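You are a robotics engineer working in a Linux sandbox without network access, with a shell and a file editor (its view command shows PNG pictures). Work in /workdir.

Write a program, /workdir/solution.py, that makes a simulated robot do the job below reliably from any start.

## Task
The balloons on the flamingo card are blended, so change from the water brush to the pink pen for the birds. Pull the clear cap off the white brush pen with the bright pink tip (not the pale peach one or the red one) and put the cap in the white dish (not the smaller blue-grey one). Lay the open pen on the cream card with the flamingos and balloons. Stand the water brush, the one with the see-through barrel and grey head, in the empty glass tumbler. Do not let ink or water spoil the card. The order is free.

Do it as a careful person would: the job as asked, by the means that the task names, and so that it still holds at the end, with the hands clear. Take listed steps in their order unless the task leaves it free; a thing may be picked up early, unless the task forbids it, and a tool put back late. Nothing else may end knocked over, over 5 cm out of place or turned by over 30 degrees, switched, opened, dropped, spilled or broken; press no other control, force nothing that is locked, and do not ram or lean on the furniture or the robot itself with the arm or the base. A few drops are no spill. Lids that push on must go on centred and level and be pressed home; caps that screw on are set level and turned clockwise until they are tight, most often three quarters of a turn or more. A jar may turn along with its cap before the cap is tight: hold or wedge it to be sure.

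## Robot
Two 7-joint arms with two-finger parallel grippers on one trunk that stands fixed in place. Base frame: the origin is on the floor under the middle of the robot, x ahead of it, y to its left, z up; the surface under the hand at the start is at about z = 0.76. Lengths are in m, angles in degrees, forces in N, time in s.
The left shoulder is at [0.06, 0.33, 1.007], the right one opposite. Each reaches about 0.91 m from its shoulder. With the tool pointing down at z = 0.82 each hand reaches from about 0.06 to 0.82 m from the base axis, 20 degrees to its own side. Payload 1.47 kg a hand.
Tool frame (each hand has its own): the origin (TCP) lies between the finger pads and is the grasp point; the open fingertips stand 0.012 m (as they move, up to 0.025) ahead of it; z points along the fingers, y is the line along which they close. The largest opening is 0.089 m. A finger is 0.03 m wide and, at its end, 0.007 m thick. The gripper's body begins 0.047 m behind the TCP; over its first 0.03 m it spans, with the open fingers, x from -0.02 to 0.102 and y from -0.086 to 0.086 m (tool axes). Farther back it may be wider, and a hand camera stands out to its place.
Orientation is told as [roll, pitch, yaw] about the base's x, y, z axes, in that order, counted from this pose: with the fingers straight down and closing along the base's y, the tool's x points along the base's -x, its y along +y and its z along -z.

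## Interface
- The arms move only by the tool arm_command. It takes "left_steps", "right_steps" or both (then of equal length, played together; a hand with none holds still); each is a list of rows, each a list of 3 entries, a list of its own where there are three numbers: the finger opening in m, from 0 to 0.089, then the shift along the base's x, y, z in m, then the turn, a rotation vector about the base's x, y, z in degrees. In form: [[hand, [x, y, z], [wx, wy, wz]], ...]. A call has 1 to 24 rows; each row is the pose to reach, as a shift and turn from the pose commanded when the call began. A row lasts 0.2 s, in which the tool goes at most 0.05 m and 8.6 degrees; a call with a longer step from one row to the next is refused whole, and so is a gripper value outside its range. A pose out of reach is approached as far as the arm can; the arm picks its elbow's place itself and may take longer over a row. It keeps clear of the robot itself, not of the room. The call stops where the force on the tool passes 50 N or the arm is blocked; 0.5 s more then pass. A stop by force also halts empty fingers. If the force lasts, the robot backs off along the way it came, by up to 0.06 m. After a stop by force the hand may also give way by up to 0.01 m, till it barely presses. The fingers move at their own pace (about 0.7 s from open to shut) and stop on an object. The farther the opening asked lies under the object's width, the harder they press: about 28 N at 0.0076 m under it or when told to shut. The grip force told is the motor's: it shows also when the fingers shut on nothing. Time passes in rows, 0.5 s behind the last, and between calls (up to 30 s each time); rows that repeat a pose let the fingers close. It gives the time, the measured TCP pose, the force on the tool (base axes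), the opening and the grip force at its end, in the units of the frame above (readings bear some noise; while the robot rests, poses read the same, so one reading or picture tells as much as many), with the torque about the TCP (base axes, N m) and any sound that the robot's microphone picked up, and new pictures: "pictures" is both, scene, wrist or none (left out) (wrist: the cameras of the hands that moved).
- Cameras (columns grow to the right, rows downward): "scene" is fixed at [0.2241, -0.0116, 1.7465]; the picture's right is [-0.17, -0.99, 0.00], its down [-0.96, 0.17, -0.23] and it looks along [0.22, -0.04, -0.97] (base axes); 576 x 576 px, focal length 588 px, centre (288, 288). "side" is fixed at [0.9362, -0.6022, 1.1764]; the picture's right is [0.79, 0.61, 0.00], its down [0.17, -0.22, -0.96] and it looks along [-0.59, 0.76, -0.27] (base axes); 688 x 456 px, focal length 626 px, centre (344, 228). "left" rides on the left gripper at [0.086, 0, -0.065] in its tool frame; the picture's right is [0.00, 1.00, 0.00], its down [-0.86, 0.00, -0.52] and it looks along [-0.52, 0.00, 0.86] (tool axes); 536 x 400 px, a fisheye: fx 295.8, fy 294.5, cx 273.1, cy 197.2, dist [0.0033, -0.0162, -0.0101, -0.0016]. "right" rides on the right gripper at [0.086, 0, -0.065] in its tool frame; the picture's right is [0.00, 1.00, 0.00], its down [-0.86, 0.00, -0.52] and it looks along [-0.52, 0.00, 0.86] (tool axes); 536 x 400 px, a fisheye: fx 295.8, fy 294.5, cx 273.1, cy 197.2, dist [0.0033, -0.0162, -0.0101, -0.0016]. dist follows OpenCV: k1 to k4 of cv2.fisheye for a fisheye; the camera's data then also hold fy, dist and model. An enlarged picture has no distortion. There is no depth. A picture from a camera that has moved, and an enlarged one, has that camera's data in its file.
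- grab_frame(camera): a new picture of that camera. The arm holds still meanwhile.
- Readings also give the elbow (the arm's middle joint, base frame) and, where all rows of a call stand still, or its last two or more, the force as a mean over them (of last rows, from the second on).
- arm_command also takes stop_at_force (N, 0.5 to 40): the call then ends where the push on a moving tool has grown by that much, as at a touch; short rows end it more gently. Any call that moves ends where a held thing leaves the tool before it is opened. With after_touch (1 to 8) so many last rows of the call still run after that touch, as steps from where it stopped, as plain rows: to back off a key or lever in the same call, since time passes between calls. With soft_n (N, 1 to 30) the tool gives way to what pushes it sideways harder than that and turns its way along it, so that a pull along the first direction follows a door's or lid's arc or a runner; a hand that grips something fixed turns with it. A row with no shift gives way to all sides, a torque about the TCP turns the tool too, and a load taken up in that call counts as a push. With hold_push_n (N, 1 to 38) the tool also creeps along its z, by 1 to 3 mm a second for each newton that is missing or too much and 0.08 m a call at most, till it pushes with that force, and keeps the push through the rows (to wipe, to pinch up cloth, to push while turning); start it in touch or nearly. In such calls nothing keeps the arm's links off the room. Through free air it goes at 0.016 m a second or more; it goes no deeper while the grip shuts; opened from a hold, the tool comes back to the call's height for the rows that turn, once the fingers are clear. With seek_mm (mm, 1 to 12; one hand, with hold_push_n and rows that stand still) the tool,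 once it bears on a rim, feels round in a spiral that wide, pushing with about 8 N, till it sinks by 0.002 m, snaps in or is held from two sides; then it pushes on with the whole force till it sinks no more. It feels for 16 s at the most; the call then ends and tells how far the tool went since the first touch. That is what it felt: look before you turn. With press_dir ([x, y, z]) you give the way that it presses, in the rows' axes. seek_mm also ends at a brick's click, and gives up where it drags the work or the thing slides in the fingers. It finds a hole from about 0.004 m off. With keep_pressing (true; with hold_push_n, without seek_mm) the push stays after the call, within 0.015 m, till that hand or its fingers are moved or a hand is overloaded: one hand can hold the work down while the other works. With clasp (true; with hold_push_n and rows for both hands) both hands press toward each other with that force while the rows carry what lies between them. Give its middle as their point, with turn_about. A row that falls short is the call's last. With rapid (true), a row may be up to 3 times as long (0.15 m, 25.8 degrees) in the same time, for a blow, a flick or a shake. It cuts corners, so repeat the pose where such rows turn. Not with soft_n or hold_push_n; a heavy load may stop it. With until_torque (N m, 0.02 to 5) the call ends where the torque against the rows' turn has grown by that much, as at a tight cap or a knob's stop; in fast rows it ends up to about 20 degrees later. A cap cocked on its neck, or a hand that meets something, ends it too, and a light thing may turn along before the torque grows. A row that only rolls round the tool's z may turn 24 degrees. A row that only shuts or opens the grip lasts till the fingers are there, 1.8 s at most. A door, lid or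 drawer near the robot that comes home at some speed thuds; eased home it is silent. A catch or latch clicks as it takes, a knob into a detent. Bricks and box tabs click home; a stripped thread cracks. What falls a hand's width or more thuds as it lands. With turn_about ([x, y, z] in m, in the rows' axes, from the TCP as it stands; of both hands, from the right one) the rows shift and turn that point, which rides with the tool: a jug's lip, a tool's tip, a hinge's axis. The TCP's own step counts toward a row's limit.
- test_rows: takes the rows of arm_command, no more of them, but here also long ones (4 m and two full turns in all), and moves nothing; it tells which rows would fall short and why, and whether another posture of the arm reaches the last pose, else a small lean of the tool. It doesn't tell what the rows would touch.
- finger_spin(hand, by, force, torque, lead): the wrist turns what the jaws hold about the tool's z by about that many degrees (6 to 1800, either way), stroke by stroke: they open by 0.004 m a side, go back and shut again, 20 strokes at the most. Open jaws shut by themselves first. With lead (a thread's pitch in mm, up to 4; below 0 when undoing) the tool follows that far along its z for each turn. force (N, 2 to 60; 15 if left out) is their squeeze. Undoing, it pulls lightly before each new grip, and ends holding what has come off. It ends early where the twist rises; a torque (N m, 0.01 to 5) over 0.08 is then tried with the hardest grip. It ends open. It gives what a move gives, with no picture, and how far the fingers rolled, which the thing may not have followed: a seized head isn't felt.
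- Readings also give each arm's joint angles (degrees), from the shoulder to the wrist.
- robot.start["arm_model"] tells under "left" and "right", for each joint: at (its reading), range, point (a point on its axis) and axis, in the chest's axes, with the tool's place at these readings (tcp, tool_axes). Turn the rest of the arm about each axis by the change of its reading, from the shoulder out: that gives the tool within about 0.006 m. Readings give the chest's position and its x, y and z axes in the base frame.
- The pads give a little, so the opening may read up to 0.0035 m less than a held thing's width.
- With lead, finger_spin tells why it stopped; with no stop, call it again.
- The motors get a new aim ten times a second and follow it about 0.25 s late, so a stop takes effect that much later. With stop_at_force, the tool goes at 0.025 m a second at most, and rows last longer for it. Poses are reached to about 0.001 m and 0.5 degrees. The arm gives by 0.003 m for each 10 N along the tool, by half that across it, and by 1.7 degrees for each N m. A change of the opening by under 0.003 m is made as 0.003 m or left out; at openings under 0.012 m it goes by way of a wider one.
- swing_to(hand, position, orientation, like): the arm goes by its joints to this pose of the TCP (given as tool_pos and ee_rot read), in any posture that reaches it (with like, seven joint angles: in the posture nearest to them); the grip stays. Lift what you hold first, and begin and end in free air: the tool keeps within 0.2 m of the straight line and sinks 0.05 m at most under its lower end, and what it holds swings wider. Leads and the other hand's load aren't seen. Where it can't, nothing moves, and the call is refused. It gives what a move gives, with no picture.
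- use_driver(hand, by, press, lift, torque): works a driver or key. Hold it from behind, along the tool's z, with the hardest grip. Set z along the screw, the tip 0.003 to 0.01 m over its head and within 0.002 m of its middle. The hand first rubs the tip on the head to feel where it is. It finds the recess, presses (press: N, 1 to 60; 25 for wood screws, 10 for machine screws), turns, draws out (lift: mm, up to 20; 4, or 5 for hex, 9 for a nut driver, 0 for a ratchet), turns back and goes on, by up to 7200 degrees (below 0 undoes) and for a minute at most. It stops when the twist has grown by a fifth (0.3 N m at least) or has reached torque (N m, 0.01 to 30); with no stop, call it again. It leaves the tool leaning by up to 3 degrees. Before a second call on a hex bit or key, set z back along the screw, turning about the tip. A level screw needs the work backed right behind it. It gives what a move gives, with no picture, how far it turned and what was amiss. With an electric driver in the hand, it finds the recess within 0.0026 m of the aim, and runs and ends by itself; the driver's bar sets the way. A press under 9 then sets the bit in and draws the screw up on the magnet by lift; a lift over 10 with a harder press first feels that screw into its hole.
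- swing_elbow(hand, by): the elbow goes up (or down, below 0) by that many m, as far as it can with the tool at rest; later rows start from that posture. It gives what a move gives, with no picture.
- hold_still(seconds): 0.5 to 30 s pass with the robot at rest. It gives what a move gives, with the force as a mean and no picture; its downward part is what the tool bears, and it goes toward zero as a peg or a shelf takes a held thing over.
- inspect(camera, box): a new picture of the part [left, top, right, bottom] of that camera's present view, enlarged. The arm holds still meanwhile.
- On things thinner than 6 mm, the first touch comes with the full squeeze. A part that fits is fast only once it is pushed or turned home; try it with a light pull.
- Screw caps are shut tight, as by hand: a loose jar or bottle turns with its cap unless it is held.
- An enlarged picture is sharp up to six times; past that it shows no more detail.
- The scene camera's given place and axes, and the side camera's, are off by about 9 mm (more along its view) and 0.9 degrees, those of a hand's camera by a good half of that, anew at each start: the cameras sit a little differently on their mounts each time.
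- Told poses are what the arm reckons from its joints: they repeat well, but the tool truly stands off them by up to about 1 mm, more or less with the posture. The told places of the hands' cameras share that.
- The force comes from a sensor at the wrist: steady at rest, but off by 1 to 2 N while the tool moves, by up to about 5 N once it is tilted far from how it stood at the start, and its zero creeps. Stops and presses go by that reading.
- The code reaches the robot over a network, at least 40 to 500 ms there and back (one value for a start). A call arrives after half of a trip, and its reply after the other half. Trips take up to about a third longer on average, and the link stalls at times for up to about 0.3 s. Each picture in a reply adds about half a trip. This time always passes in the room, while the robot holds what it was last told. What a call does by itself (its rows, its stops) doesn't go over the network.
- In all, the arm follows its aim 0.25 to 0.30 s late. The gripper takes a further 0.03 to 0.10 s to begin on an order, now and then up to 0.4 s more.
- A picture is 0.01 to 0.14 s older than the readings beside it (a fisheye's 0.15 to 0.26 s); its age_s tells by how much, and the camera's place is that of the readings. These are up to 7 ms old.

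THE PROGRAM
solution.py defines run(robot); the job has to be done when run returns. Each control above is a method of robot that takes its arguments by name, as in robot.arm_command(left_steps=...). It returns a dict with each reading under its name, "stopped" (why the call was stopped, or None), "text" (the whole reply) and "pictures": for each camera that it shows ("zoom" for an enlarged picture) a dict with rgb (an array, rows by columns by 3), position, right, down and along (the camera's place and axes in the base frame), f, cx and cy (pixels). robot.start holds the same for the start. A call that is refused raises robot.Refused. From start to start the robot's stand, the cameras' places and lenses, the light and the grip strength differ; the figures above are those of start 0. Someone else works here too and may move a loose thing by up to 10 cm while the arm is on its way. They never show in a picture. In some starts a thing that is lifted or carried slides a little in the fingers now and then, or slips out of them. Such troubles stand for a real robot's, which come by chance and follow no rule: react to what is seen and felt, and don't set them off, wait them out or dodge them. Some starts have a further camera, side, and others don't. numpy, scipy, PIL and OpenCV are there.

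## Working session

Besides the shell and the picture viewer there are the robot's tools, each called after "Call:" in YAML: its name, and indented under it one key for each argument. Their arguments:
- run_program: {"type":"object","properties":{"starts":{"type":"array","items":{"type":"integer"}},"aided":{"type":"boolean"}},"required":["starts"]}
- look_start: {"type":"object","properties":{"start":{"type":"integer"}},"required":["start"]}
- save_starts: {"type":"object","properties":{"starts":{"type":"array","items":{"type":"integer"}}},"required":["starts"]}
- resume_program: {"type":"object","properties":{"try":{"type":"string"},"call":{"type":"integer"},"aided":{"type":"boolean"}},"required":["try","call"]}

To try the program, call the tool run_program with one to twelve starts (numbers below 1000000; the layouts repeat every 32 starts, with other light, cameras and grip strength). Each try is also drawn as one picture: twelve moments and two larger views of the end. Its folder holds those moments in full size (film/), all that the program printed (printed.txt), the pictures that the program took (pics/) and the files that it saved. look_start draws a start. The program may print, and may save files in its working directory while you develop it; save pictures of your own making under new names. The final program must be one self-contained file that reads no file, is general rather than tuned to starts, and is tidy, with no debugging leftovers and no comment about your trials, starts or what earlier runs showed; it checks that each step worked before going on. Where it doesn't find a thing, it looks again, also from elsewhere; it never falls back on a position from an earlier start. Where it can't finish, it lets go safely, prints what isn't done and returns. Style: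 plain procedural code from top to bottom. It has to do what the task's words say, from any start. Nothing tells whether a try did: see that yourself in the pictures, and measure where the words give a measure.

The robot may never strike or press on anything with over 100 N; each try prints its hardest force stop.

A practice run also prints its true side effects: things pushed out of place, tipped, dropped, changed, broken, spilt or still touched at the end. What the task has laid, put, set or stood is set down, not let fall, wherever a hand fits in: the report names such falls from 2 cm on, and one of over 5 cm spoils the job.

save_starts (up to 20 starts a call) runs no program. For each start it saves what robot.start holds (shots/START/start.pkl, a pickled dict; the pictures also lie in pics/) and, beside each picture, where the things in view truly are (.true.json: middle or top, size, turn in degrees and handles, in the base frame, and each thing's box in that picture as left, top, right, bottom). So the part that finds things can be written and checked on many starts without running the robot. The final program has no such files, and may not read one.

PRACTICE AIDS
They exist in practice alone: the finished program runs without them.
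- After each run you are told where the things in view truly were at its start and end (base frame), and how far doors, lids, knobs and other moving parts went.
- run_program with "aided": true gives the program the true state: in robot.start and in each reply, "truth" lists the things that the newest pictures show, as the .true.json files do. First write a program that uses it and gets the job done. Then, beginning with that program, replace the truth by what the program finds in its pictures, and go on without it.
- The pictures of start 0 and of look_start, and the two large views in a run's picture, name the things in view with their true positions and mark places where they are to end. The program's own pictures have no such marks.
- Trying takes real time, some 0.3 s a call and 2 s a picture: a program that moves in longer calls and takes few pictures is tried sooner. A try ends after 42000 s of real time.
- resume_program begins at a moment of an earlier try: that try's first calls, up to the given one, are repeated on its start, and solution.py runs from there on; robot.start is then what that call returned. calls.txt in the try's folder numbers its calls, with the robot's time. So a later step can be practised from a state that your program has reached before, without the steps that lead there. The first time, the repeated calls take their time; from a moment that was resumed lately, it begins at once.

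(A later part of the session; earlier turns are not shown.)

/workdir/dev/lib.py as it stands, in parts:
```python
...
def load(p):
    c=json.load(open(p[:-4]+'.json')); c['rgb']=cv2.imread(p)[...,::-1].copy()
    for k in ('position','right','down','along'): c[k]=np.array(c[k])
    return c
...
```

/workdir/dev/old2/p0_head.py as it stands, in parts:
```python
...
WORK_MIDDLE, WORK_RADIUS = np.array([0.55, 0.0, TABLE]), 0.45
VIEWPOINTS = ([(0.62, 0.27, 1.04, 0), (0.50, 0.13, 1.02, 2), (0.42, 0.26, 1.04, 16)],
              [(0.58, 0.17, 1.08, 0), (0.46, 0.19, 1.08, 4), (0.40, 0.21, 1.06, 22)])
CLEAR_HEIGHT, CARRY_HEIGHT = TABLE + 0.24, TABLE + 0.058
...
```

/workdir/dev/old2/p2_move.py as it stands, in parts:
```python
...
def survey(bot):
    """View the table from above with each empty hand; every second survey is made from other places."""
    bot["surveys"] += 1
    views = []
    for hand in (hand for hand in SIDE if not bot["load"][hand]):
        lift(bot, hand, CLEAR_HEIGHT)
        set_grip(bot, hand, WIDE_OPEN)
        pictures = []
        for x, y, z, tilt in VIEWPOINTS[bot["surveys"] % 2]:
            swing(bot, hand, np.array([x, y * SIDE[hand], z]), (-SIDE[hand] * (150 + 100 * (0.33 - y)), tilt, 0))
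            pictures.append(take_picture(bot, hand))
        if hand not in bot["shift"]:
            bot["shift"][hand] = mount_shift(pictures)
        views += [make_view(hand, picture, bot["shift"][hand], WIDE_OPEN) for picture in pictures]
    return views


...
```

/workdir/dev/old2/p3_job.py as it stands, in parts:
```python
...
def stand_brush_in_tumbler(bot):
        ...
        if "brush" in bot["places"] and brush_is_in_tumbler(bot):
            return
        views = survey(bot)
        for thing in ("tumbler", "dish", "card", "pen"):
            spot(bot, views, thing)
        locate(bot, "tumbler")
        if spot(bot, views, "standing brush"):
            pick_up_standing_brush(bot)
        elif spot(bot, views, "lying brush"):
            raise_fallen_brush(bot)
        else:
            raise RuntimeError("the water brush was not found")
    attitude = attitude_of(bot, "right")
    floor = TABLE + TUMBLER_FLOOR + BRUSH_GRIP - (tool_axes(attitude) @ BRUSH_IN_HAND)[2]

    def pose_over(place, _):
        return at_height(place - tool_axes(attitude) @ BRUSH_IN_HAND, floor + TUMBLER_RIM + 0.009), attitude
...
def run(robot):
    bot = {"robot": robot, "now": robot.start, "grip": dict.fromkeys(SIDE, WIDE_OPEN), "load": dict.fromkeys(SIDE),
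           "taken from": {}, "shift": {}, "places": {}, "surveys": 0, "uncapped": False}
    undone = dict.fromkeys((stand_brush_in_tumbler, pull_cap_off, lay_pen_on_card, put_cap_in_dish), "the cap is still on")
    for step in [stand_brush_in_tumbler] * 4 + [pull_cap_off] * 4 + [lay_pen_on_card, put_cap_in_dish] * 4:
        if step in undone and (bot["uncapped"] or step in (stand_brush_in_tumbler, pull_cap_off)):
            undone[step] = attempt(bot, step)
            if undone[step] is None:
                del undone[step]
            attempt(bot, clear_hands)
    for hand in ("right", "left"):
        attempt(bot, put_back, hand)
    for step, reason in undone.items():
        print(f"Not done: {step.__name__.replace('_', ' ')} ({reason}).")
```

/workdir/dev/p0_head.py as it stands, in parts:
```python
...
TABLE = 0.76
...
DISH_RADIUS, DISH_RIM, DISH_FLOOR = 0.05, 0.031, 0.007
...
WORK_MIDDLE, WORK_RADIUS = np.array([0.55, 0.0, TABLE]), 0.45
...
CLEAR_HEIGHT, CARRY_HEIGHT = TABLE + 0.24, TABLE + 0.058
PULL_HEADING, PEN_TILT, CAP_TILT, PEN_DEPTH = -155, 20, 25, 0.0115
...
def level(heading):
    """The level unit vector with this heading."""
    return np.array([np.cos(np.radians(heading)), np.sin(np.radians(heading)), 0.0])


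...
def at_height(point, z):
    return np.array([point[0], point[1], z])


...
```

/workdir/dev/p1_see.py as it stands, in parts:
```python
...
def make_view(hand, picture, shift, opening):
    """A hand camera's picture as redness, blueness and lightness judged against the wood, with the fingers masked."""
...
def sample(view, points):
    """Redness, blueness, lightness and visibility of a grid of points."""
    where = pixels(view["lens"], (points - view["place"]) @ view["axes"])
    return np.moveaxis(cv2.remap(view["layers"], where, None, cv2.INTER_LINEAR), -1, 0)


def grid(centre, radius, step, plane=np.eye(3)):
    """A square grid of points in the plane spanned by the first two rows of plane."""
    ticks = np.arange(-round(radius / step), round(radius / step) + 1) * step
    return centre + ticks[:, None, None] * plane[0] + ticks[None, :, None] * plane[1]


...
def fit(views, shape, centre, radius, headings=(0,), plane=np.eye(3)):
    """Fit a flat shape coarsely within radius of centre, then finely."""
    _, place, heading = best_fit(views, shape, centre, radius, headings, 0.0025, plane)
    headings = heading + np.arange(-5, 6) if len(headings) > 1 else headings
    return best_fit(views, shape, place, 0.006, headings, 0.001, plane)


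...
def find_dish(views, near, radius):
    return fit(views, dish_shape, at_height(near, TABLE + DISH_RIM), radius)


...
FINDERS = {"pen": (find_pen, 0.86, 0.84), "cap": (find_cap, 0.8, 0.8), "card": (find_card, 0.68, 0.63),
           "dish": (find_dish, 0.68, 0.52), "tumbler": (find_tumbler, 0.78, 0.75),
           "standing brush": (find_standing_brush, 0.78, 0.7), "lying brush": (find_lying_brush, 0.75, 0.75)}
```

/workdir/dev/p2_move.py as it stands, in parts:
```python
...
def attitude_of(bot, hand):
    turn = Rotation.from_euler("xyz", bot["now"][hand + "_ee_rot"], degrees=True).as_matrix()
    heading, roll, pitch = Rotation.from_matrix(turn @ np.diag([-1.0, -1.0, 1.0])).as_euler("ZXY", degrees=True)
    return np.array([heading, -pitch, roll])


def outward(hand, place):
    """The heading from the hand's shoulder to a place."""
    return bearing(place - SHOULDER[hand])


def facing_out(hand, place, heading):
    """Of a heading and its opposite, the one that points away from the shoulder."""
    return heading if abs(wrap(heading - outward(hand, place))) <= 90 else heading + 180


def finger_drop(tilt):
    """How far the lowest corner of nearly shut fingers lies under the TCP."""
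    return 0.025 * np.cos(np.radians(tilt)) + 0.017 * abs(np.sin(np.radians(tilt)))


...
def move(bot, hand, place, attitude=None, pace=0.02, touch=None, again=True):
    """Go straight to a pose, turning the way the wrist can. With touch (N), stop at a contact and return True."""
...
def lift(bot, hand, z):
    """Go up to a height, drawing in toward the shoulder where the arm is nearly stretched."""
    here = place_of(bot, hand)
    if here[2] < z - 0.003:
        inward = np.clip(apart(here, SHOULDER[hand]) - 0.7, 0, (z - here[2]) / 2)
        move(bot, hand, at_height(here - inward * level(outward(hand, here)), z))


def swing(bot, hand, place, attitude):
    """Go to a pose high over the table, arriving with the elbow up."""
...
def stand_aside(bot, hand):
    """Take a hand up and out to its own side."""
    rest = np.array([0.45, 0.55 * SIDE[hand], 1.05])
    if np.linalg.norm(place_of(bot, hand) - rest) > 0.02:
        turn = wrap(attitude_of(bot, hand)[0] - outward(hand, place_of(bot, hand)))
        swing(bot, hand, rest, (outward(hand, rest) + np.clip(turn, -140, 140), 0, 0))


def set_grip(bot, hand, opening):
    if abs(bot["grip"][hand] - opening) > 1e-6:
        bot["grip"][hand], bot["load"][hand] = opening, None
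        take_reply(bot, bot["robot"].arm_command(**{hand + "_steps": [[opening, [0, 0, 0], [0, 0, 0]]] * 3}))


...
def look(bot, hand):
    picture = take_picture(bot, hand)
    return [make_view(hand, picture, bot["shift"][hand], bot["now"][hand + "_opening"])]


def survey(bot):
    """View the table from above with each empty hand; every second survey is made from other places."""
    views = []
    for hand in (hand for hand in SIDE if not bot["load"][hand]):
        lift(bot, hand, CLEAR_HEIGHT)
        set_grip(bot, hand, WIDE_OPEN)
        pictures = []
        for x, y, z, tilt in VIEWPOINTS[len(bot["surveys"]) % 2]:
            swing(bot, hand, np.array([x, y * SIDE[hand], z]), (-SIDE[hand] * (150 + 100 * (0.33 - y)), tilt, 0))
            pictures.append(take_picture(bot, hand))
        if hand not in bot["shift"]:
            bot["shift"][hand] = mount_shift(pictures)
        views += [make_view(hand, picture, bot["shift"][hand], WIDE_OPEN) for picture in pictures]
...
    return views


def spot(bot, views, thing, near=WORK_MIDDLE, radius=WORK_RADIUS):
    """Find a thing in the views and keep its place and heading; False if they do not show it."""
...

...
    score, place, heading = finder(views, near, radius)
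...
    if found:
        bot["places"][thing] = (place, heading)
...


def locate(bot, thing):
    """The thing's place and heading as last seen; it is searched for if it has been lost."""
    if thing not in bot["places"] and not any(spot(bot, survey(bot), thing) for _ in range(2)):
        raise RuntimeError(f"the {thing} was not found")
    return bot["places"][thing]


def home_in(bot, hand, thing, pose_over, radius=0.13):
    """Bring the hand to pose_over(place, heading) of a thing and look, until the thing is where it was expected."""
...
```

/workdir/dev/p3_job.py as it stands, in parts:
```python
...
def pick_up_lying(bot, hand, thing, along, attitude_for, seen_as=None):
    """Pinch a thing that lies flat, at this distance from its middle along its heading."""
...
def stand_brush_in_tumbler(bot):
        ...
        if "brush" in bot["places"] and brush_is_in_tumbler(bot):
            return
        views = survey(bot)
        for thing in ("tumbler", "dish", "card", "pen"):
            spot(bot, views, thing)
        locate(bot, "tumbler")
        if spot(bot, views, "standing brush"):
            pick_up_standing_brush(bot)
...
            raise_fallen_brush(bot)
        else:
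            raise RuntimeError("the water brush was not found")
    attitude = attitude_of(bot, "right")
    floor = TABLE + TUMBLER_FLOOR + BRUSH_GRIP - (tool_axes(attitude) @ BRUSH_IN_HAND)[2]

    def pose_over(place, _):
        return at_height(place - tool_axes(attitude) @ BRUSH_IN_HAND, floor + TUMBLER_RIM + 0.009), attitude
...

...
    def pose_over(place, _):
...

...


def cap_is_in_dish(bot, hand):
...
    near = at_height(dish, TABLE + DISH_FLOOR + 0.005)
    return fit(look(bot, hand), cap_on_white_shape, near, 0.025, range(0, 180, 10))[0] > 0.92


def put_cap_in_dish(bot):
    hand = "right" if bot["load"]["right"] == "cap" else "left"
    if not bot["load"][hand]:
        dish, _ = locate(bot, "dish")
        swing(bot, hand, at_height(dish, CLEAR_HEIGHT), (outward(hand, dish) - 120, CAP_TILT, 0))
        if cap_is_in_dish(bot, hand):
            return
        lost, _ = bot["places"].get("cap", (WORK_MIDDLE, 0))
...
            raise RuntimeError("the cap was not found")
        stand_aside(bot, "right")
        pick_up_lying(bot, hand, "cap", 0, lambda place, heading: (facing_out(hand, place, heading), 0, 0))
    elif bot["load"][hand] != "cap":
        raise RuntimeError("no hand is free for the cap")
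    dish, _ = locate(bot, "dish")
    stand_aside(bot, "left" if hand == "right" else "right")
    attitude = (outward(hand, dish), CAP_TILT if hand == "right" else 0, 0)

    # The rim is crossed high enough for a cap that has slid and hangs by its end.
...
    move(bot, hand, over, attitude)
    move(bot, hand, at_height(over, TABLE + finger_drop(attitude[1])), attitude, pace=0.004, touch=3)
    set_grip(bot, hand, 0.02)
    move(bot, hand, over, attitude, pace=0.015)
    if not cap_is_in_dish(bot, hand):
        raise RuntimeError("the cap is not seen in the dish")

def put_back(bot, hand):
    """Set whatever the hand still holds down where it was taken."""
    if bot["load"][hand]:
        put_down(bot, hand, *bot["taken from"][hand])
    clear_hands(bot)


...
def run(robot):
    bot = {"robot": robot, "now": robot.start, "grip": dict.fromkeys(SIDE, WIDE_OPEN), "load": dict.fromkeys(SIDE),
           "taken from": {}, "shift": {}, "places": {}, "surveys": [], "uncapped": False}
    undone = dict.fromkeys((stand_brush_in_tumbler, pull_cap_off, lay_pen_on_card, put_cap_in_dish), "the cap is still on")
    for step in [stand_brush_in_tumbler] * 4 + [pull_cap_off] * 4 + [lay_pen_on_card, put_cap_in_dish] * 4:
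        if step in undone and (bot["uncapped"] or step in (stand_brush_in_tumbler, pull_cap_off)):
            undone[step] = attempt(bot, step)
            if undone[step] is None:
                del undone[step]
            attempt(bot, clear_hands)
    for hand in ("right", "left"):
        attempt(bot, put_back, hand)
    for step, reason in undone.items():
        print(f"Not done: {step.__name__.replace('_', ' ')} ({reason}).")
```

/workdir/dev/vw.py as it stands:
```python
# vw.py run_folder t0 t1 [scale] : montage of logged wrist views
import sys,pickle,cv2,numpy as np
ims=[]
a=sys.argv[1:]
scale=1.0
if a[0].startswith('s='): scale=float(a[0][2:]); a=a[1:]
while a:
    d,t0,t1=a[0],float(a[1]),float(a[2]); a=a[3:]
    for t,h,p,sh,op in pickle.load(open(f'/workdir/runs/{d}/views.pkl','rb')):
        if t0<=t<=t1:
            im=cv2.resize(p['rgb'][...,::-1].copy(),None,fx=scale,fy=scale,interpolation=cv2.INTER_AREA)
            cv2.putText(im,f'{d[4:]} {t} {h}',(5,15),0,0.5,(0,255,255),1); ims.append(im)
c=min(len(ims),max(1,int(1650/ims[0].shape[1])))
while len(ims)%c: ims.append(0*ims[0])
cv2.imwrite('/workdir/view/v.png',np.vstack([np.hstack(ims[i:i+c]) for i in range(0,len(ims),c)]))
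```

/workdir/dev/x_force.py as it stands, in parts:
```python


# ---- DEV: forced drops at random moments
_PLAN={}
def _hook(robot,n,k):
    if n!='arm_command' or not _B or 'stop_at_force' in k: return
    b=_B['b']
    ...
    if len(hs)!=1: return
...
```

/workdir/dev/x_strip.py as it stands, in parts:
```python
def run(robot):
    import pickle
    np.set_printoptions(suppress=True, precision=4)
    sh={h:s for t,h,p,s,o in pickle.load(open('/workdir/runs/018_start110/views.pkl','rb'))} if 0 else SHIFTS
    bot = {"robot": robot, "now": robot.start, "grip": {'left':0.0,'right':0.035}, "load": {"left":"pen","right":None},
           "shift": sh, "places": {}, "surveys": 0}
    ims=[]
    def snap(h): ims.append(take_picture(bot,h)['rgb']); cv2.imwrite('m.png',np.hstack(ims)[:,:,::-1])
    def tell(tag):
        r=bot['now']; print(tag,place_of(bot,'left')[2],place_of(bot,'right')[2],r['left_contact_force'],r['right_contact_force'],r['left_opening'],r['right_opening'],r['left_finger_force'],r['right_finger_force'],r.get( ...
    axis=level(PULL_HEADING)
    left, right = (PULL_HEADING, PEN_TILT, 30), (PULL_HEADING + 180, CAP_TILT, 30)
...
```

View /workdir/view/v.png

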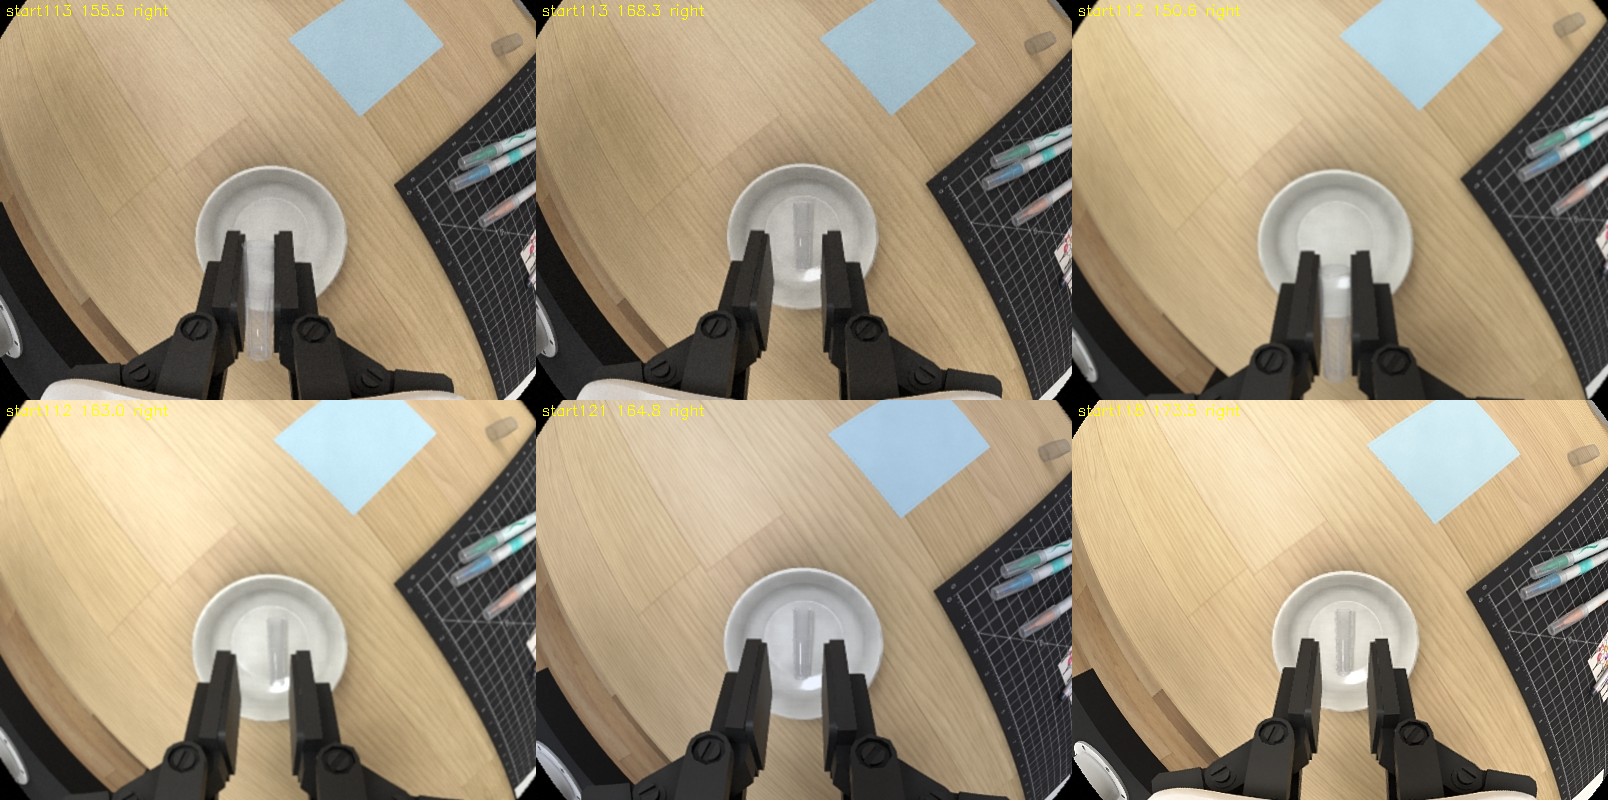

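```bash
cd /workdir
python3 - <<'E'
s=open('dev/p3_job.py').read()
old=s[s.index('def cap_is_in_dish'):s.index('def put_back')]
new='''def find_dish_from(bot, hand, attitude):
    """Look at the dish from a little short of it, where the fingers do not hide it."""
    def pose_over(place, _):
        return at_height(place - 0.05 * level(attitude[0]), TABLE + 0.12), attitude

    return home_in(bot, hand, "dish", pose_over)[0]


def cap_is_in_dish(bot, hand):
    dish = find_dish_from(bot, hand, (attitude_of(bot, hand)[0], CAP_TILT, 0))
    near = at_height(dish, TABLE + DISH_FLOOR + 0.005)
    return fit(look(bot, hand), cap_on_white_shape, near, 0.025, range(0, 180, 10))[0] > 0.92


def put_cap_in_dish(bot):
    hand = "right" if bot["load"]["right"] == "cap" else "left"
    if not bot["load"][hand]:
        dish, _ = locate(bot, "dish")
        swing(bot, hand, at_height(dish, CLEAR_HEIGHT), (outward(hand, dish) - 120, CAP_TILT, 0))
        if cap_is_in_dish(bot, hand):
            return
        lost, _ = bot["places"].get("cap", (WORK_MIDDLE, 0))
        if not any(spot_fallen(bot, survey(bot), "cap", lost, radius) for radius in (0.2, WORK_RADIUS)):
            raise RuntimeError("the cap was not found")
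        stand_aside(bot, "right")
        pick_up_lying(bot, hand, "cap", 0, lambda place, heading: (facing_out(hand, place, heading), 0, 0))
    elif bot["load"][hand] != "cap":
        raise RuntimeError("no hand is free for the cap")
    dish, _ = locate(bot, "dish")
    stand_aside(bot, "left" if hand == "right" else "right")
    attitude = (outward(hand, dish), CAP_TILT if hand == "right" else 0, 0)

    # The rim is crossed high enough for a cap that has slid and hangs by its end.
    lift(bot, hand, TABLE + 0.12)
    over = at_height(find_dish_from(bot, hand, attitude), TABLE + 0.12)
    move(bot, hand, over, attitude)
    move(bot, hand, at_height(over, TABLE + finger_drop(attitude[1])), attitude, pace=0.004, touch=3)
    set_grip(bot, hand, 0.02)
    move(bot, hand, over, attitude, pace=0.015)
    if not cap_is_in_dish(bot, hand):
        raise RuntimeError("the cap is not seen in the dish")


'''
s=s.replace(old,new)
s=s.replace('elif spot(bot, views, "lying brush"):','elif spot_fallen(bot, views, "lying brush"):')
s=s.replace('"places": {}, "surveys": 0,','"places": {}, "surveys": [],')
open('dev/p3_job.py','w').write(s)
m=open('dev/p2_move.py').read()
m=m.replace('''    bot["surveys"] += 1
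''','')
m=m.replace('VIEWPOINTS[bot["surveys"] % 2]','VIEWPOINTS[len(bot["surveys"]) % 2]')
m=m.replace('''for picture in pictures]
    return views
''','''for picture in pictures]
    bot["surveys"].append(views)
    return views
''')
m=m.replace('''def locate(bot''','''def spot_fallen(bot, views, thing, near=WORK_MIDDLE, radius=WORK_RADIUS):
    """Find a thing that was dropped; whatever looks like it but lay there from the first is something else."""
    finder, enough, _ = FINDERS[thing]
    score, place, heading = finder(views, near, radius)
    found = score >= enough and finder(bot["surveys"][0], place, 0.01)[0] < score - 0.15
    if found:
        bot["places"][thing] = (place, heading)
    return found


def locate(bot''')
open('dev/p2_move.py','w').write(m)
h=open('dev/p0_head.py').read()
h=h.replace('''VIEWPOINTS = ([(0.62, 0.27, 1.04, 0), (0.50, 0.13, 1.02, 2), (0.42, 0.26, 1.04, 16)],
              [(0.58, 0.17, 1.08, 0), (0.46, 0.19, 1.08, 4), (0.40, 0.21, 1.06, 22)])''','''VIEWPOINTS = ([(0.58, 0.17, 1.08, 0), (0.46, 0.19, 1.08, 4), (0.40, 0.21, 1.06, 22)],
              [(0.62, 0.27, 1.04, 0), (0.50, 0.13, 1.02, 2), (0.42, 0.26, 1.04, 16)])''')
open('dev/p0_head.py','w').write(h)
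E
echo "

WHAT={'cap':(0.0,0.25)}; TIGHT=False" > dev/x_cfg.py; dev/build.sh trace.py x_cfg.py x_force.py
```

```text
(no output)
```

Call:
run_program:
  starts: [113,112,114,115,117,121]
  aided: true

```text
start 113: the program ran to its end; ended at 176 s after 92 calls; force stops 0; side effects: none; picture: runs/035_start113/film.png
truly, at the start (base frame, m): foxglove brush pen middle [0.384, 0.044, 0.765], turned -90.0 degrees; flamingo card middle [0.719, 0.002, 0.765], its own corners [[0.657, 0.035, 0.765], [0.668, -0.047, 0.765], [0.78, -0.031, 0.765], [0.769, 0.05, 0.765]], 100% lying open; water brush middle [0.615, -0.105, 0.813], turned -90.0 degrees; tumbler middle [0.475, -0.19, 0.806], turned -90.0 degrees; brush head middle [0.615, -0.105, 0.881], turned -90.0 degrees; pen cap middle [0.33, 0.055, 0.766], turned -90.0 degrees; bead dish middle [0.475, 0.21, 0.776], turned -90.0 degrees; blank white card middle [0.617, -0.266, 0.765], its own corners [[0.575, -0.322, 0.765], [0.657, -0.323, 0.765], [0.659, -0.21, 0.765], [0.577, -0.209, 0.765]], 100% lying open
truly, at the end (base frame, m): foxglove brush pen middle [0.72, 0.002, 0.77], turned -155.0 degrees; flamingo card middle [0.719, 0.002, 0.765], its own corners [[0.657, 0.035, 0.765], [0.668, -0.047, 0.765], [0.78, -0.031, 0.765], [0.769, 0.05, 0.765]], 100% lying open; water brush middle [0.474, -0.19, 0.82], turned -90.0 degrees; tumbler middle [0.475, -0.19, 0.806], turned -90.0 degrees; gift box lid middle [0.635, 0.43, 0.788], turned -94.0 degrees; sponge middle [0.63, -0.425, 0.776]; gift box middle [0.635, 0.43, 0.776], turned -94.0 degrees; brush head middle [0.474, -0.19, 0.888], turned -90.0 degrees; measuring jug middle [0.77, 0.68, 0.832], turned 10.0 degrees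; rubber stamp middle [0.755, 0.51, 0.772], turned -86.0 degrees; embossing folder middle [0.771, -0.7, 0.813], turned to -0.0 degrees (shut 0.0, open 104.0); rubber stamp middle [0.755, 0.435, 0.772], turned -91.0 degrees; press bed middle [0.775, -0.7, 0.807], slid to 0.0 (shut 0.0, open 0.235); blue card middle [0.635, 0.285, 0.76], its own corners [[0.576, 0.322, 0.76], [0.581, 0.24, 0.76], [0.694, 0.248, 0.76], [0.689, 0.33, 0.76]], 100% lying open; blank white card middle [0.617, -0.266, 0.765], its own corners [[0.575, -0.322, 0.765], [0.657, -0.323, 0.765], [0.659, -0.21, 0.765], [0.577, -0.209, 0.765]], 100% lying open; bead dish middle [0.475, 0.21, 0.776], turned -90.0 degrees
truly, parts that move: embossing folder turns from 0 (shut) to 104 (open) degrees: -0 at the start, -0 to -0 on the way, -0 at the end; press bed slides from 0 (shut) to 235 (open) mm: 0 at the start, 0 to 0 on the way, 0 at the end
{'cap': 0.25}
['the cap slipped out of the right hand']

start 112: the program ran to its end; ended at 167 s after 92 calls; force stops 0; side effects: none; picture: runs/035_start112/film.png
truly, at the start (base frame, m): foxglove brush pen middle [0.434, 0.044, 0.765], turned -90.0 degrees; flamingo card middle [0.769, 0.002, 0.765], its own corners [[0.707, 0.035, 0.765], [0.718, -0.047, 0.765], [0.83, -0.031, 0.765], [0.819, 0.05, 0.765]], 100% lying open; water brush middle [0.665, -0.105, 0.813], turned -90.0 degrees; tumbler middle [0.525, -0.19, 0.806], turned -90.0 degrees; pen cap middle [0.38, 0.055, 0.766], turned -90.0 degrees; bead dish middle [0.525, 0.21, 0.776], turned -90.0 degrees; brush head middle [0.665, -0.105, 0.881], turned -90.0 degrees
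truly, at the end (base frame, m): foxglove brush pen middle [0.77, 0.003, 0.77], turned -148.0 degrees; flamingo card middle [0.769, 0.001, 0.765], its own corners [[0.707, 0.034, 0.765], [0.719, -0.047, 0.765], [0.831, -0.031, 0.765], [0.819, 0.05, 0.765]], 100% lying open; water brush middle [0.523, -0.189, 0.82], turned -89.0 degrees; tumbler middle [0.525, -0.19, 0.806], turned -90.0 degrees; gift box lid middle [0.685, 0.43, 0.788], turned -94.0 degrees; sponge middle [0.68, -0.425, 0.776]; gift box middle [0.685, 0.43, 0.776], turned -94.0 degrees; brush head middle [0.523, -0.189, 0.888], turned -89.0 degrees; measuring jug middle [0.82, 0.68, 0.832], turned 10.0 degrees; bead dish middle [0.525, 0.21, 0.776], turned -90.0 degrees
{'cap': 0.2}
['the cap slipped out of the right hand']

start 114: the program ran to its end; ended at 242 s after 138 calls; force stops 1, the hardest at 50 N; side effects: none; picture: runs/035_start114/film.png
truly, at the start (base frame, m): foxglove brush pen middle [0.434, 0.144, 0.765], turned -90.0 degrees; flamingo card middle [0.769, 0.102, 0.765], its own corners [[0.707, 0.135, 0.765], [0.718, 0.053, 0.765], [0.83, 0.069, 0.765], [0.819, 0.15, 0.765]], 100% lying open; water brush middle [0.665, -0.005, 0.813], turned -90.0 degrees; tumbler middle [0.525, -0.09, 0.806], turned -90.0 degrees; pen cap middle [0.38, 0.155, 0.766], turned -90.0 degrees; brush head middle [0.665, -0.005, 0.881], turned -90.0 degrees; bead dish middle [0.525, 0.31, 0.776], turned -90.0 degrees; blank white card middle [0.667, -0.166, 0.765], its own corners [[0.625, -0.222, 0.765], [0.707, -0.223, 0.765], [0.709, -0.11, 0.765], [0.627, -0.109, 0.765]], 100% lying open
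truly, at the end (base frame, m): foxglove brush pen middle [0.769, 0.102, 0.77], turned -166.0 degrees; flamingo card middle [0.769, 0.102, 0.765], its own corners [[0.707, 0.135, 0.765], [0.718, 0.053, 0.765], [0.831, 0.069, 0.765], [0.819, 0.15, 0.765]], 100% lying open; water brush middle [0.524, -0.09, 0.82], turned -90.0 degrees; tumbler middle [0.525, -0.09, 0.806], turned -90.0 degrees; gift box lid middle [0.685, 0.53, 0.788], turned -94.0 degrees; gift box middle [0.685, 0.53, 0.776], turned -94.0 degrees; pen cap middle [0.525, 0.31, 0.772], turned 87.0 degrees; bead dish middle [0.525, 0.31, 0.776], turned -90.0 degrees; blue card middle [0.685, 0.385, 0.76], its own corners [[0.626, 0.422, 0.76], [0.631, 0.34, 0.76], [0.744, 0.348, 0.76], [0.739, 0.43, 0.76]], 100% lying open; sponge middle [0.68, -0.325, 0.776]; embossing folder middle [0.821, -0.6, 0.813], turned to -0.0 degrees (shut 0.0, open 104.0); press bed middle [0.825, -0.6, 0.807], slid to 0.0 (shut 0.0, open 0.235)
truly, parts that move: embossing folder turns from 0 (shut) to 104 (open) degrees: -0 at the start, -0 to -0 on the way, -0 at the end; press bed slides from 0 (shut) to 235 (open) mm: 0 at the start, 0 to 0 on the way, 0 at the end; heat tool switch slides from 0 (shut) to 8 (open) mm: 0 at the start, 0 to 0 on the way, 0 at the end
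{'cap': 0.24}
['the cap slipped out of the right hand']

start 115: the program ran to its end; ended at 240 s after 138 calls; force stops 0; side effects: none; picture: runs/035_start115/film.png
truly, at the start (base frame, m): foxglove brush pen middle [0.434, 0.094, 0.765], turned -90.0 degrees; flamingo card middle [0.769, 0.052, 0.765], its own corners [[0.707, 0.085, 0.765], [0.718, 0.003, 0.765], [0.83, 0.019, 0.765], [0.819, 0.1, 0.765]], 100% lying open; water brush middle [0.665, -0.055, 0.813], turned -90.0 degrees; tumbler middle [0.525, -0.14, 0.806], turned -90.0 degrees; brush head middle [0.665, -0.055, 0.881], turned -90.0 degrees; pen cap middle [0.38, 0.105, 0.766], turned -90.0 degrees; blank white card middle [0.667, -0.216, 0.765], its own corners [[0.625, -0.272, 0.765], [0.707, -0.273, 0.765], [0.709, -0.16, 0.765], [0.627, -0.159, 0.765]], 100% lying open; bead dish middle [0.525, 0.26, 0.776], turned -90.0 degrees; sponge middle [0.68, -0.375, 0.776]
truly, at the end (base frame, m): foxglove brush pen middle [0.767, 0.055, 0.77], turned 98.0 degrees; flamingo card middle [0.769, 0.052, 0.765], its own corners [[0.707, 0.084, 0.765], [0.718, 0.003, 0.765], [0.83, 0.019, 0.765], [0.819, 0.1, 0.765]], 100% lying open; water brush middle [0.525, -0.141, 0.82], turned -89.0 degrees; tumbler middle [0.525, -0.14, 0.806], turned -90.0 degrees; gift box lid middle [0.685, 0.48, 0.788], turned -94.0 degrees; gift box middle [0.685, 0.48, 0.776], turned -94.0 degrees; sponge middle [0.68, -0.375, 0.776]; pen cap middle [0.524, 0.261, 0.772], turned -99.0 degrees; bead dish middle [0.525, 0.26, 0.776], turned -90.0 degrees; blue card middle [0.685, 0.335, 0.76], its own corners [[0.626, 0.372, 0.76], [0.631, 0.29, 0.76], [0.744, 0.298, 0.76], [0.739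, 0.38, 0.76]], 100% lying open; brush head middle [0.525, -0.141, 0.888], turned -89.0 degrees
{'cap': 0.15}
['the cap slipped out of the right hand']

start 117: the program ran to its end; ended at 174 s after 92 calls; force stops 0; side effects: pen foxglove/cap on the floor; picture: runs/035_start117/film.png
truly, at the start (base frame, m): foxglove brush pen middle [0.384, 0.044, 0.765], turned -90.0 degrees; flamingo card middle [0.719, 0.002, 0.765], its own corners [[0.657, 0.035, 0.765], [0.668, -0.047, 0.765], [0.78, -0.031, 0.765], [0.769, 0.05, 0.765]], 100% lying open; water brush middle [0.615, -0.105, 0.813], turned -90.0 degrees; tumbler middle [0.475, -0.19, 0.806], turned -90.0 degrees; brush head middle [0.615, -0.105, 0.881], turned -90.0 degrees; pen cap middle [0.33, 0.055, 0.766], turned -90.0 degrees; blank white card middle [0.617, -0.266, 0.765], its own corners [[0.575, -0.322, 0.765], [0.657, -0.323, 0.765], [0.659, -0.21, 0.765], [0.577, -0.209, 0.765]], 100% lying open; bead dish middle [0.475, 0.21, 0.776], turned -90.0 degrees; sponge middle [0.63, -0.425, 0.776]; pen cap middle [0.636, 0.146, 0.771], turned -105.0 degrees; pen cap middle [0.646, 0.1, 0.771], turned -103.0 degrees; terry cloth middle [0.744, -0.168, 0.772], its own corners [[0.756, -0.073, 0.768], [0.729, -0.219, 0.768], [0.731, -0.302, 0.772], [0.704, -0.091, 0.781]], 52% lying open
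truly, at the end (base frame, m): foxglove brush pen middle [0.721, 0.002, 0.77], turned 175.0 degrees; flamingo card middle [0.719, 0.002, 0.765], its own corners [[0.657, 0.035, 0.765], [0.668, -0.047, 0.765], [0.781, -0.031, 0.765], [0.769, 0.05, 0.765]], 100% lying open; water brush middle [0.472, -0.191, 0.82], turned -89.0 degrees; tumbler middle [0.475, -0.19, 0.806], turned -90.0 degrees; gift box lid middle [0.635, 0.43, 0.788], turned -94.0 degrees; sponge middle [0.63, -0.425, 0.776]; gift box middle [0.635, 0.43, 0.776], turned -94.0 degrees; brush head middle [0.472, -0.191, 0.888], turned -89.0 degrees; measuring jug middle [0.77, 0.68, 0.832], turned 10.0 degrees; rubber stamp middle [0.755, 0.51, 0.772], turned -86.0 degrees; embossing folder middle [0.771, -0.7, 0.813], turned to -0.0 degrees (shut 0.0, open 104.0); rubber stamp middle [0.755, 0.435, 0.772], turned -91.0 degrees; blue card middle [0.635, 0.285, 0.76], its own corners [[0.576, 0.322, 0.76], [0.581, 0.24, 0.76], [0.694, 0.248, 0.76], [0.689, 0.33, 0.76]], 100% lying open; press bed middle [0.775, -0.7, 0.807], slid to 0.0 (shut 0.0, open 0.235); blank white card middle [0.617, -0.266, 0.765], its own corners [[0.575, -0.322, 0.765], [0.657, -0.323, 0.765], [0.659, -0.21, 0.765], [0.577, -0.209, 0.765]], 100% lying open; bead dish middle [0.475, 0.21, 0.776], turned -90.0 degrees
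truly, parts that move: embossing folder turns from 0 (shut) to 104 (open) degrees: -0 at the start, -0 to -0 on the way, -0 at the end; press bed slides from 0 (shut) to 235 (open) mm: 0 at the start, 0 to 0 on the way, 0 at the end
{'cap': 0.07}
['the cap slipped out of the right hand']

start 121: the program ran to its end; ended at 237 s after 138 calls; force stops 0; side effects: none; picture: runs/035_start121/film.png
truly, at the start (base frame, m): foxglove brush pen middle [0.434, 0.144, 0.765], turned -90.0 degrees; flamingo card middle [0.769, 0.102, 0.765], its own corners [[0.707, 0.135, 0.765], [0.718, 0.053, 0.765], [0.83, 0.069, 0.765], [0.819, 0.15, 0.765]], 100% lying open; water brush middle [0.665, -0.005, 0.813], turned -90.0 degrees; tumbler middle [0.525, -0.09, 0.806], turned -90.0 degrees; pen cap middle [0.38, 0.155, 0.766], turned -90.0 degrees; bead dish middle [0.525, 0.31, 0.776], turned -90.0 degrees; brush head middle [0.665, -0.005, 0.881], turned -90.0 degrees; pen cap middle [0.686, 0.246, 0.771], turned -105.0 degrees; pen cap middle [0.696, 0.2, 0.771], turned -103.0 degrees; pen cap middle [0.703, 0.254, 0.771], turned 72.0 degrees
truly, at the end (base frame, m): foxglove brush pen middle [0.769, 0.102, 0.77], turned -146.0 degrees; flamingo card middle [0.769, 0.102, 0.765], its own corners [[0.707, 0.135, 0.765], [0.718, 0.053, 0.765], [0.831, 0.069, 0.765], [0.819, 0.15, 0.765]], 100% lying open; water brush middle [0.525, -0.09, 0.82], turned -90.0 degrees; tumbler middle [0.525, -0.09, 0.806], turned -90.0 degrees; gift box lid middle [0.685, 0.53, 0.788], turned -94.0 degrees; gift box middle [0.685, 0.53, 0.776], turned -94.0 degrees; pen cap middle [0.525, 0.31, 0.772], turned -92.0 degrees; bead dish middle [0.525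, 0.31, 0.776], turned -90.0 degrees; blue card middle [0.685, 0.385, 0.76], its own corners [[0.626, 0.422, 0.76], [0.631, 0.34, 0.76], [0.744, 0.348, 0.76], [0.739, 0.43, 0.76]], 100% lying open; sponge middle [0.68, -0.325, 0.776]; embossing folder middle [0.821, -0.6, 0.813], turned to -0.0 degrees (shut 0.0, open 104.0); press bed middle [0.825, -0.6, 0.807], slid to 0.0 (shut 0.0, open 0.235)
truly, parts that move: embossing folder turns from 0 (shut) to 104 (open) degrees: -0 at the start, -0 to -0 on the way, -0 at the end; press bed slides from 0 (shut) to 235 (open) mm: 0 at the start, 0 to 0 on the way, 0 at the end; heat tool switch slides from 0 (shut) to 8 (open) mm: 0 at the start, 0 to 0 on the way, 0 at the end
{'cap': 0.16}
['the cap slipped out of the right hand']
```

```bash
cd /workdir
for s in 113 112 114 115 117 121; do echo $s; sed -n '/== lay_pen_on_card/,$p' runs/035_start$s/log.txt | grep -E "fit|FORCED|call [0-9]+ " | cut -c1-200; done; python3 dev/vw.py s=0.75 035_start113 150 200 035_start112 155 200 035_start117 150 200 035_start114 150 175 035_start114 215 250
```

```text
113
151.8 ** FORCED DROP cap [0.442 0.173 0.88 ]
169.3 fit dish_shape 1 0.8 [0.474 0.21  0.791] 0.0
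171.0 fit cap_on_white_shape 1 0.95 [0.47  0.194 0.772] 165.0
112
145.0 ** FORCED DROP cap [0.47  0.118 0.88 ]
145.0   call 82 thud None 0.0165 0.0
160.8 fit dish_shape 1 0.86 [0.526 0.209 0.791] 0.0
162.3 fit cap_on_white_shape 1 0.95 [0.524 0.192 0.772] 171.0
114
144.4 ** FORCED DROP cap [0.485 0.252 0.88 ]
144.4   call 82 thud None 0.0165 0.0
161.4 fit dish_shape 1 0.86 [0.524 0.309 0.791] 0.0
162.8 fit cap_on_white_shape 1 0.9 [0.52  0.294 0.772] 153.0
190.0 fit cap_shape 6 0.9 [0.455 0.248 0.767] 25.0
190.0 fit cap_shape 6 0.03 [0.444 0.258 0.767] 155.0
205.4 fit cap_shape 1 0.93 [0.455 0.247 0.767] 24.0
222.3 fit dish_shape 1 0.94 [0.525 0.31  0.791] 0.0
224.0   call 129 None stopped in row 24 (left hand): the force on the tool passed its limit at 50 N (the readings are from after the stop); the commanded pose is now the measured one 0.0116 0.0884
235.6 fit dish_shape 1 0.87 [0.525 0.311 0.791] 0.0
237.0 fit cap_on_white_shape 1 0.97 [0.52  0.309 0.772] -4.0
115
145.2 ** FORCED DROP cap [0.445 0.116 0.88 ]
145.2   call 82 thud None 0.0164 0.0
160.4 fit dish_shape 1 0.85 [0.526 0.26  0.791] 0.0
161.8 fit cap_on_white_shape 1 0.86 [0.526 0.244 0.772] 174.0
188.6 fit cap_shape 6 0.89 [0.525 0.164 0.767] 8.0
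188.6 fit cap_shape 6 0.05 [0.516 0.174 0.767] 146.0
202.6 fit cap_shape 1 0.93 [0.523 0.166 0.767] 7.0
219.9 fit dish_shape 1 0.75 [0.524 0.262 0.791] 0.0
233.3 fit dish_shape 1 0.9 [0.525 0.262 0.791] 0.0
234.7 fit cap_on_white_shape 1 0.98 [0.516 0.262 0.772] -5.0
117
149.6 ** FORCED DROP cap [0.362 0.001 0.88 ]
149.6   call 81 thud, thud None 0.0164 0.0
166.7 fit dish_shape 1 0.87 [0.474 0.21  0.791] 0.0
168.3 fit cap_on_white_shape 1 0.95 [0.471 0.194 0.772] 170.0
121
144.2 ** FORCED DROP cap [0.453 0.183 0.88 ]
144.2   call 82 thud None 0.0163 0.0
159.2 fit dish_shape 1 0.89 [0.524 0.309 0.791] 0.0
160.7 fit cap_on_white_shape 1 0.89 [0.522 0.292 0.772] 165.0
186.6 fit cap_shape 6 0.9 [0.487 0.225 0.767] 103.0
186.6 fit cap_shape 6 0.08 [0.497 0.23  0.767] 106.0
198.6 fit cap_shape 1 0.92 [0.488 0.226 0.767] 101.0
216.9 fit dish_shape 1 0.96 [0.526 0.31  0.791] 0.0
230.3 fit dish_shape 1 0.9 [0.526 0.311 0.791] 0.0
231.8 fit cap_on_white_shape 1 0.97 [0.521 0.308 0.772] -3.0
```

View /workdir/view/v.png

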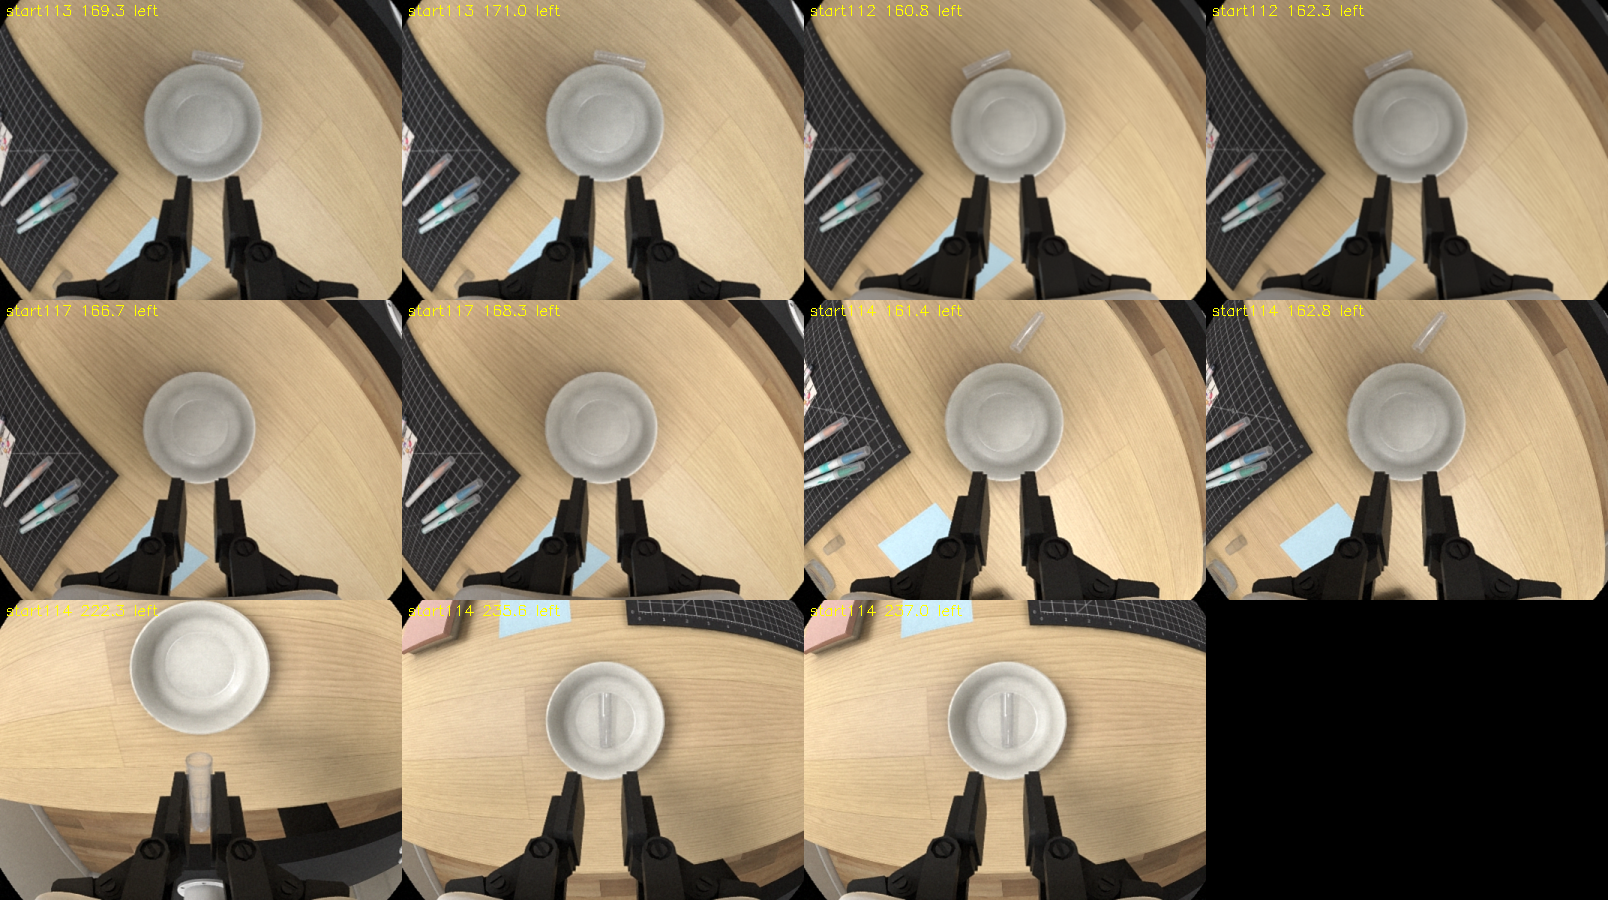

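```bash
cd /workdir; awk '$1>203 && $1<238' runs/035_start114/log.txt | cut -c1-200; sed -n '126,133p' runs/035_start114/calls.txt | cut -c1-300
```

```text
204.3   left [0.454 0.249 0.88 ] [25. -0.  0.]  e 1.1 [  8  -6   3 139   0  47  37] 0.0447 
205.4 fit cap_shape 1 0.93 [0.455 0.247 0.767] 24.0
209.8   left [0.455 0.246 0.824] [24.  0. -0.]  e 1.0 [  8   1   4 142   0  37  36] 0.0275 
213.5   left [0.456 0.246 0.785] [24. -0.  0.] T e 7.6 [  9   8   3 142  -1  30  37] 0.0275 
214.5   left [0.456 0.246 0.786] [24. -0.  0.]  e 0.3 [  9   8   3 142  -1  30  37] 0.0275 
216.1 grasp cap 0.0116 24.0 [-0.1, 0.2, -0.1]
217.9   left [0.455 0.247 0.818] [24.  0. -0.]  e 0.5 [  8   2   3 142   0  35  36] 0.0116 
219.6   left [0.455 0.247 0.88 ] [24.  0. -0.]  e 0.2 [  8  -6   3 139   1  47  35] 0.0116 
221.2   left [0.474 0.311 0.879] [-3.  0.  0.]  e 0.5 [  5  -4  -3 136   0  47   0] 0.0116 
222.3 fit dish_shape 1 0.94 [0.525 0.31  0.791] 0.0
224.0   left [0.525 0.311 0.88 ] [-3.  0.  0.]  e 0.7 [  5   5  -3 126   0  49   0] 0.0116 
224.0   call 129 None stopped in row 24 (left hand): the force on the tool passed its limit at 50 N (the readings are from after the stop); the commanded pose is now the measured one 0.0116 0.0884
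229.4   left [0.525 0.31  0.792] [-3. -0. -0.] T e 7.5 [  5  16  -2 129   2  35  -2] 0.0116 
232.8   left [0.525 0.31  0.88 ] [-3. -0. -0.]  e 0.0 [  5   6  -2 126   1  49  -1] 0.0203 
234.4   left [0.475 0.313 0.88 ] [-3. 25.  0.]  e 0.5 [  4 -14  -2 158  -3  11   2] 0.0203 
235.6 fit dish_shape 1 0.87 [0.525 0.311 0.791] 0.0
237.0 fit cap_on_white_shape 1 0.97 [0.52  0.309 0.772] -4.0
237.0 == put_cap_in_dish None call 136
126 222.3 s hold_still
127 222.4 s grab_frame
128 224.0 s arm_command
129 229.4 s arm_command
130 230.8 s arm_command
131 232.8 s arm_command
132 234.4 s arm_command
133 235.6 s hold_still
```

```bash
cd /workdir; cat > dev/dishdata.py <<'E'
# collect close views of the dish -> dev/dish.pkl [(name,label,view,dish)]
import glob,pickle,re,sys,numpy as np,cv2
exec(open('/workdir/dev/p0_head.py').read()+open('/workdir/dev/p1_see.py').read())
out=[]
for d in sorted(glob.glob('/workdir/runs/0*_start*')):
    n=int(d.split('/')[-1][:3])
    if n<17: continue
    try: V=pickle.load(open(d+'/views.pkl','rb')); L=open(d+'/log.txt').read().splitlines()
    except Exception: continue
    if not isinstance(V,list): continue
    for t,h,p,sh,op in V:
        ls=[l for l in L if l.startswith(f'{t} fit') and ('cap_on_white' in l or 'dish_shape 1' in l or 'in_dish' in l)]
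        if not ls: continue
        c=np.array([float(x) for x in re.search(r'\[(.*?)\]',ls[0]).group(1).split()])
        v=make_view(h,p,sh,op); s,dish,_=find_dish([v],c,0.04)
        out.append((d.split('/')[-1].replace('start','')+f'@{t:.0f}',op,(h,p,sh,op),dish))
pickle.dump(out,open('/workdir/dev/dish.pkl','wb'))
ims=[]
for i,(n,op,a,dish) in enumerate(out):
    v=make_view(*a); r,b,l,c=sample(v,grid(at_height(dish,TABLE+0.012),0.05,0.0007))
    im=np.clip(128+300*(l-np.median(l[50:94,50:94])),0,255).astype(np.uint8)*(c>0.99)
    im=cv2.cvtColor(im.astype(np.uint8),cv2.COLOR_GRAY2BGR); cv2.putText(im,f'{i} {n}',(1,10),0,0.38,(0,255,255),1); ims.append(im)
while len(ims)%11: ims.append(0*ims[0])
cv2.imwrite('/workdir/view/v.png',np.vstack([np.hstack(ims[i:i+11]) for i in range(0,len(ims),11)]))
E
python3 dev/dishdata.py
```

```text
(no output)
```

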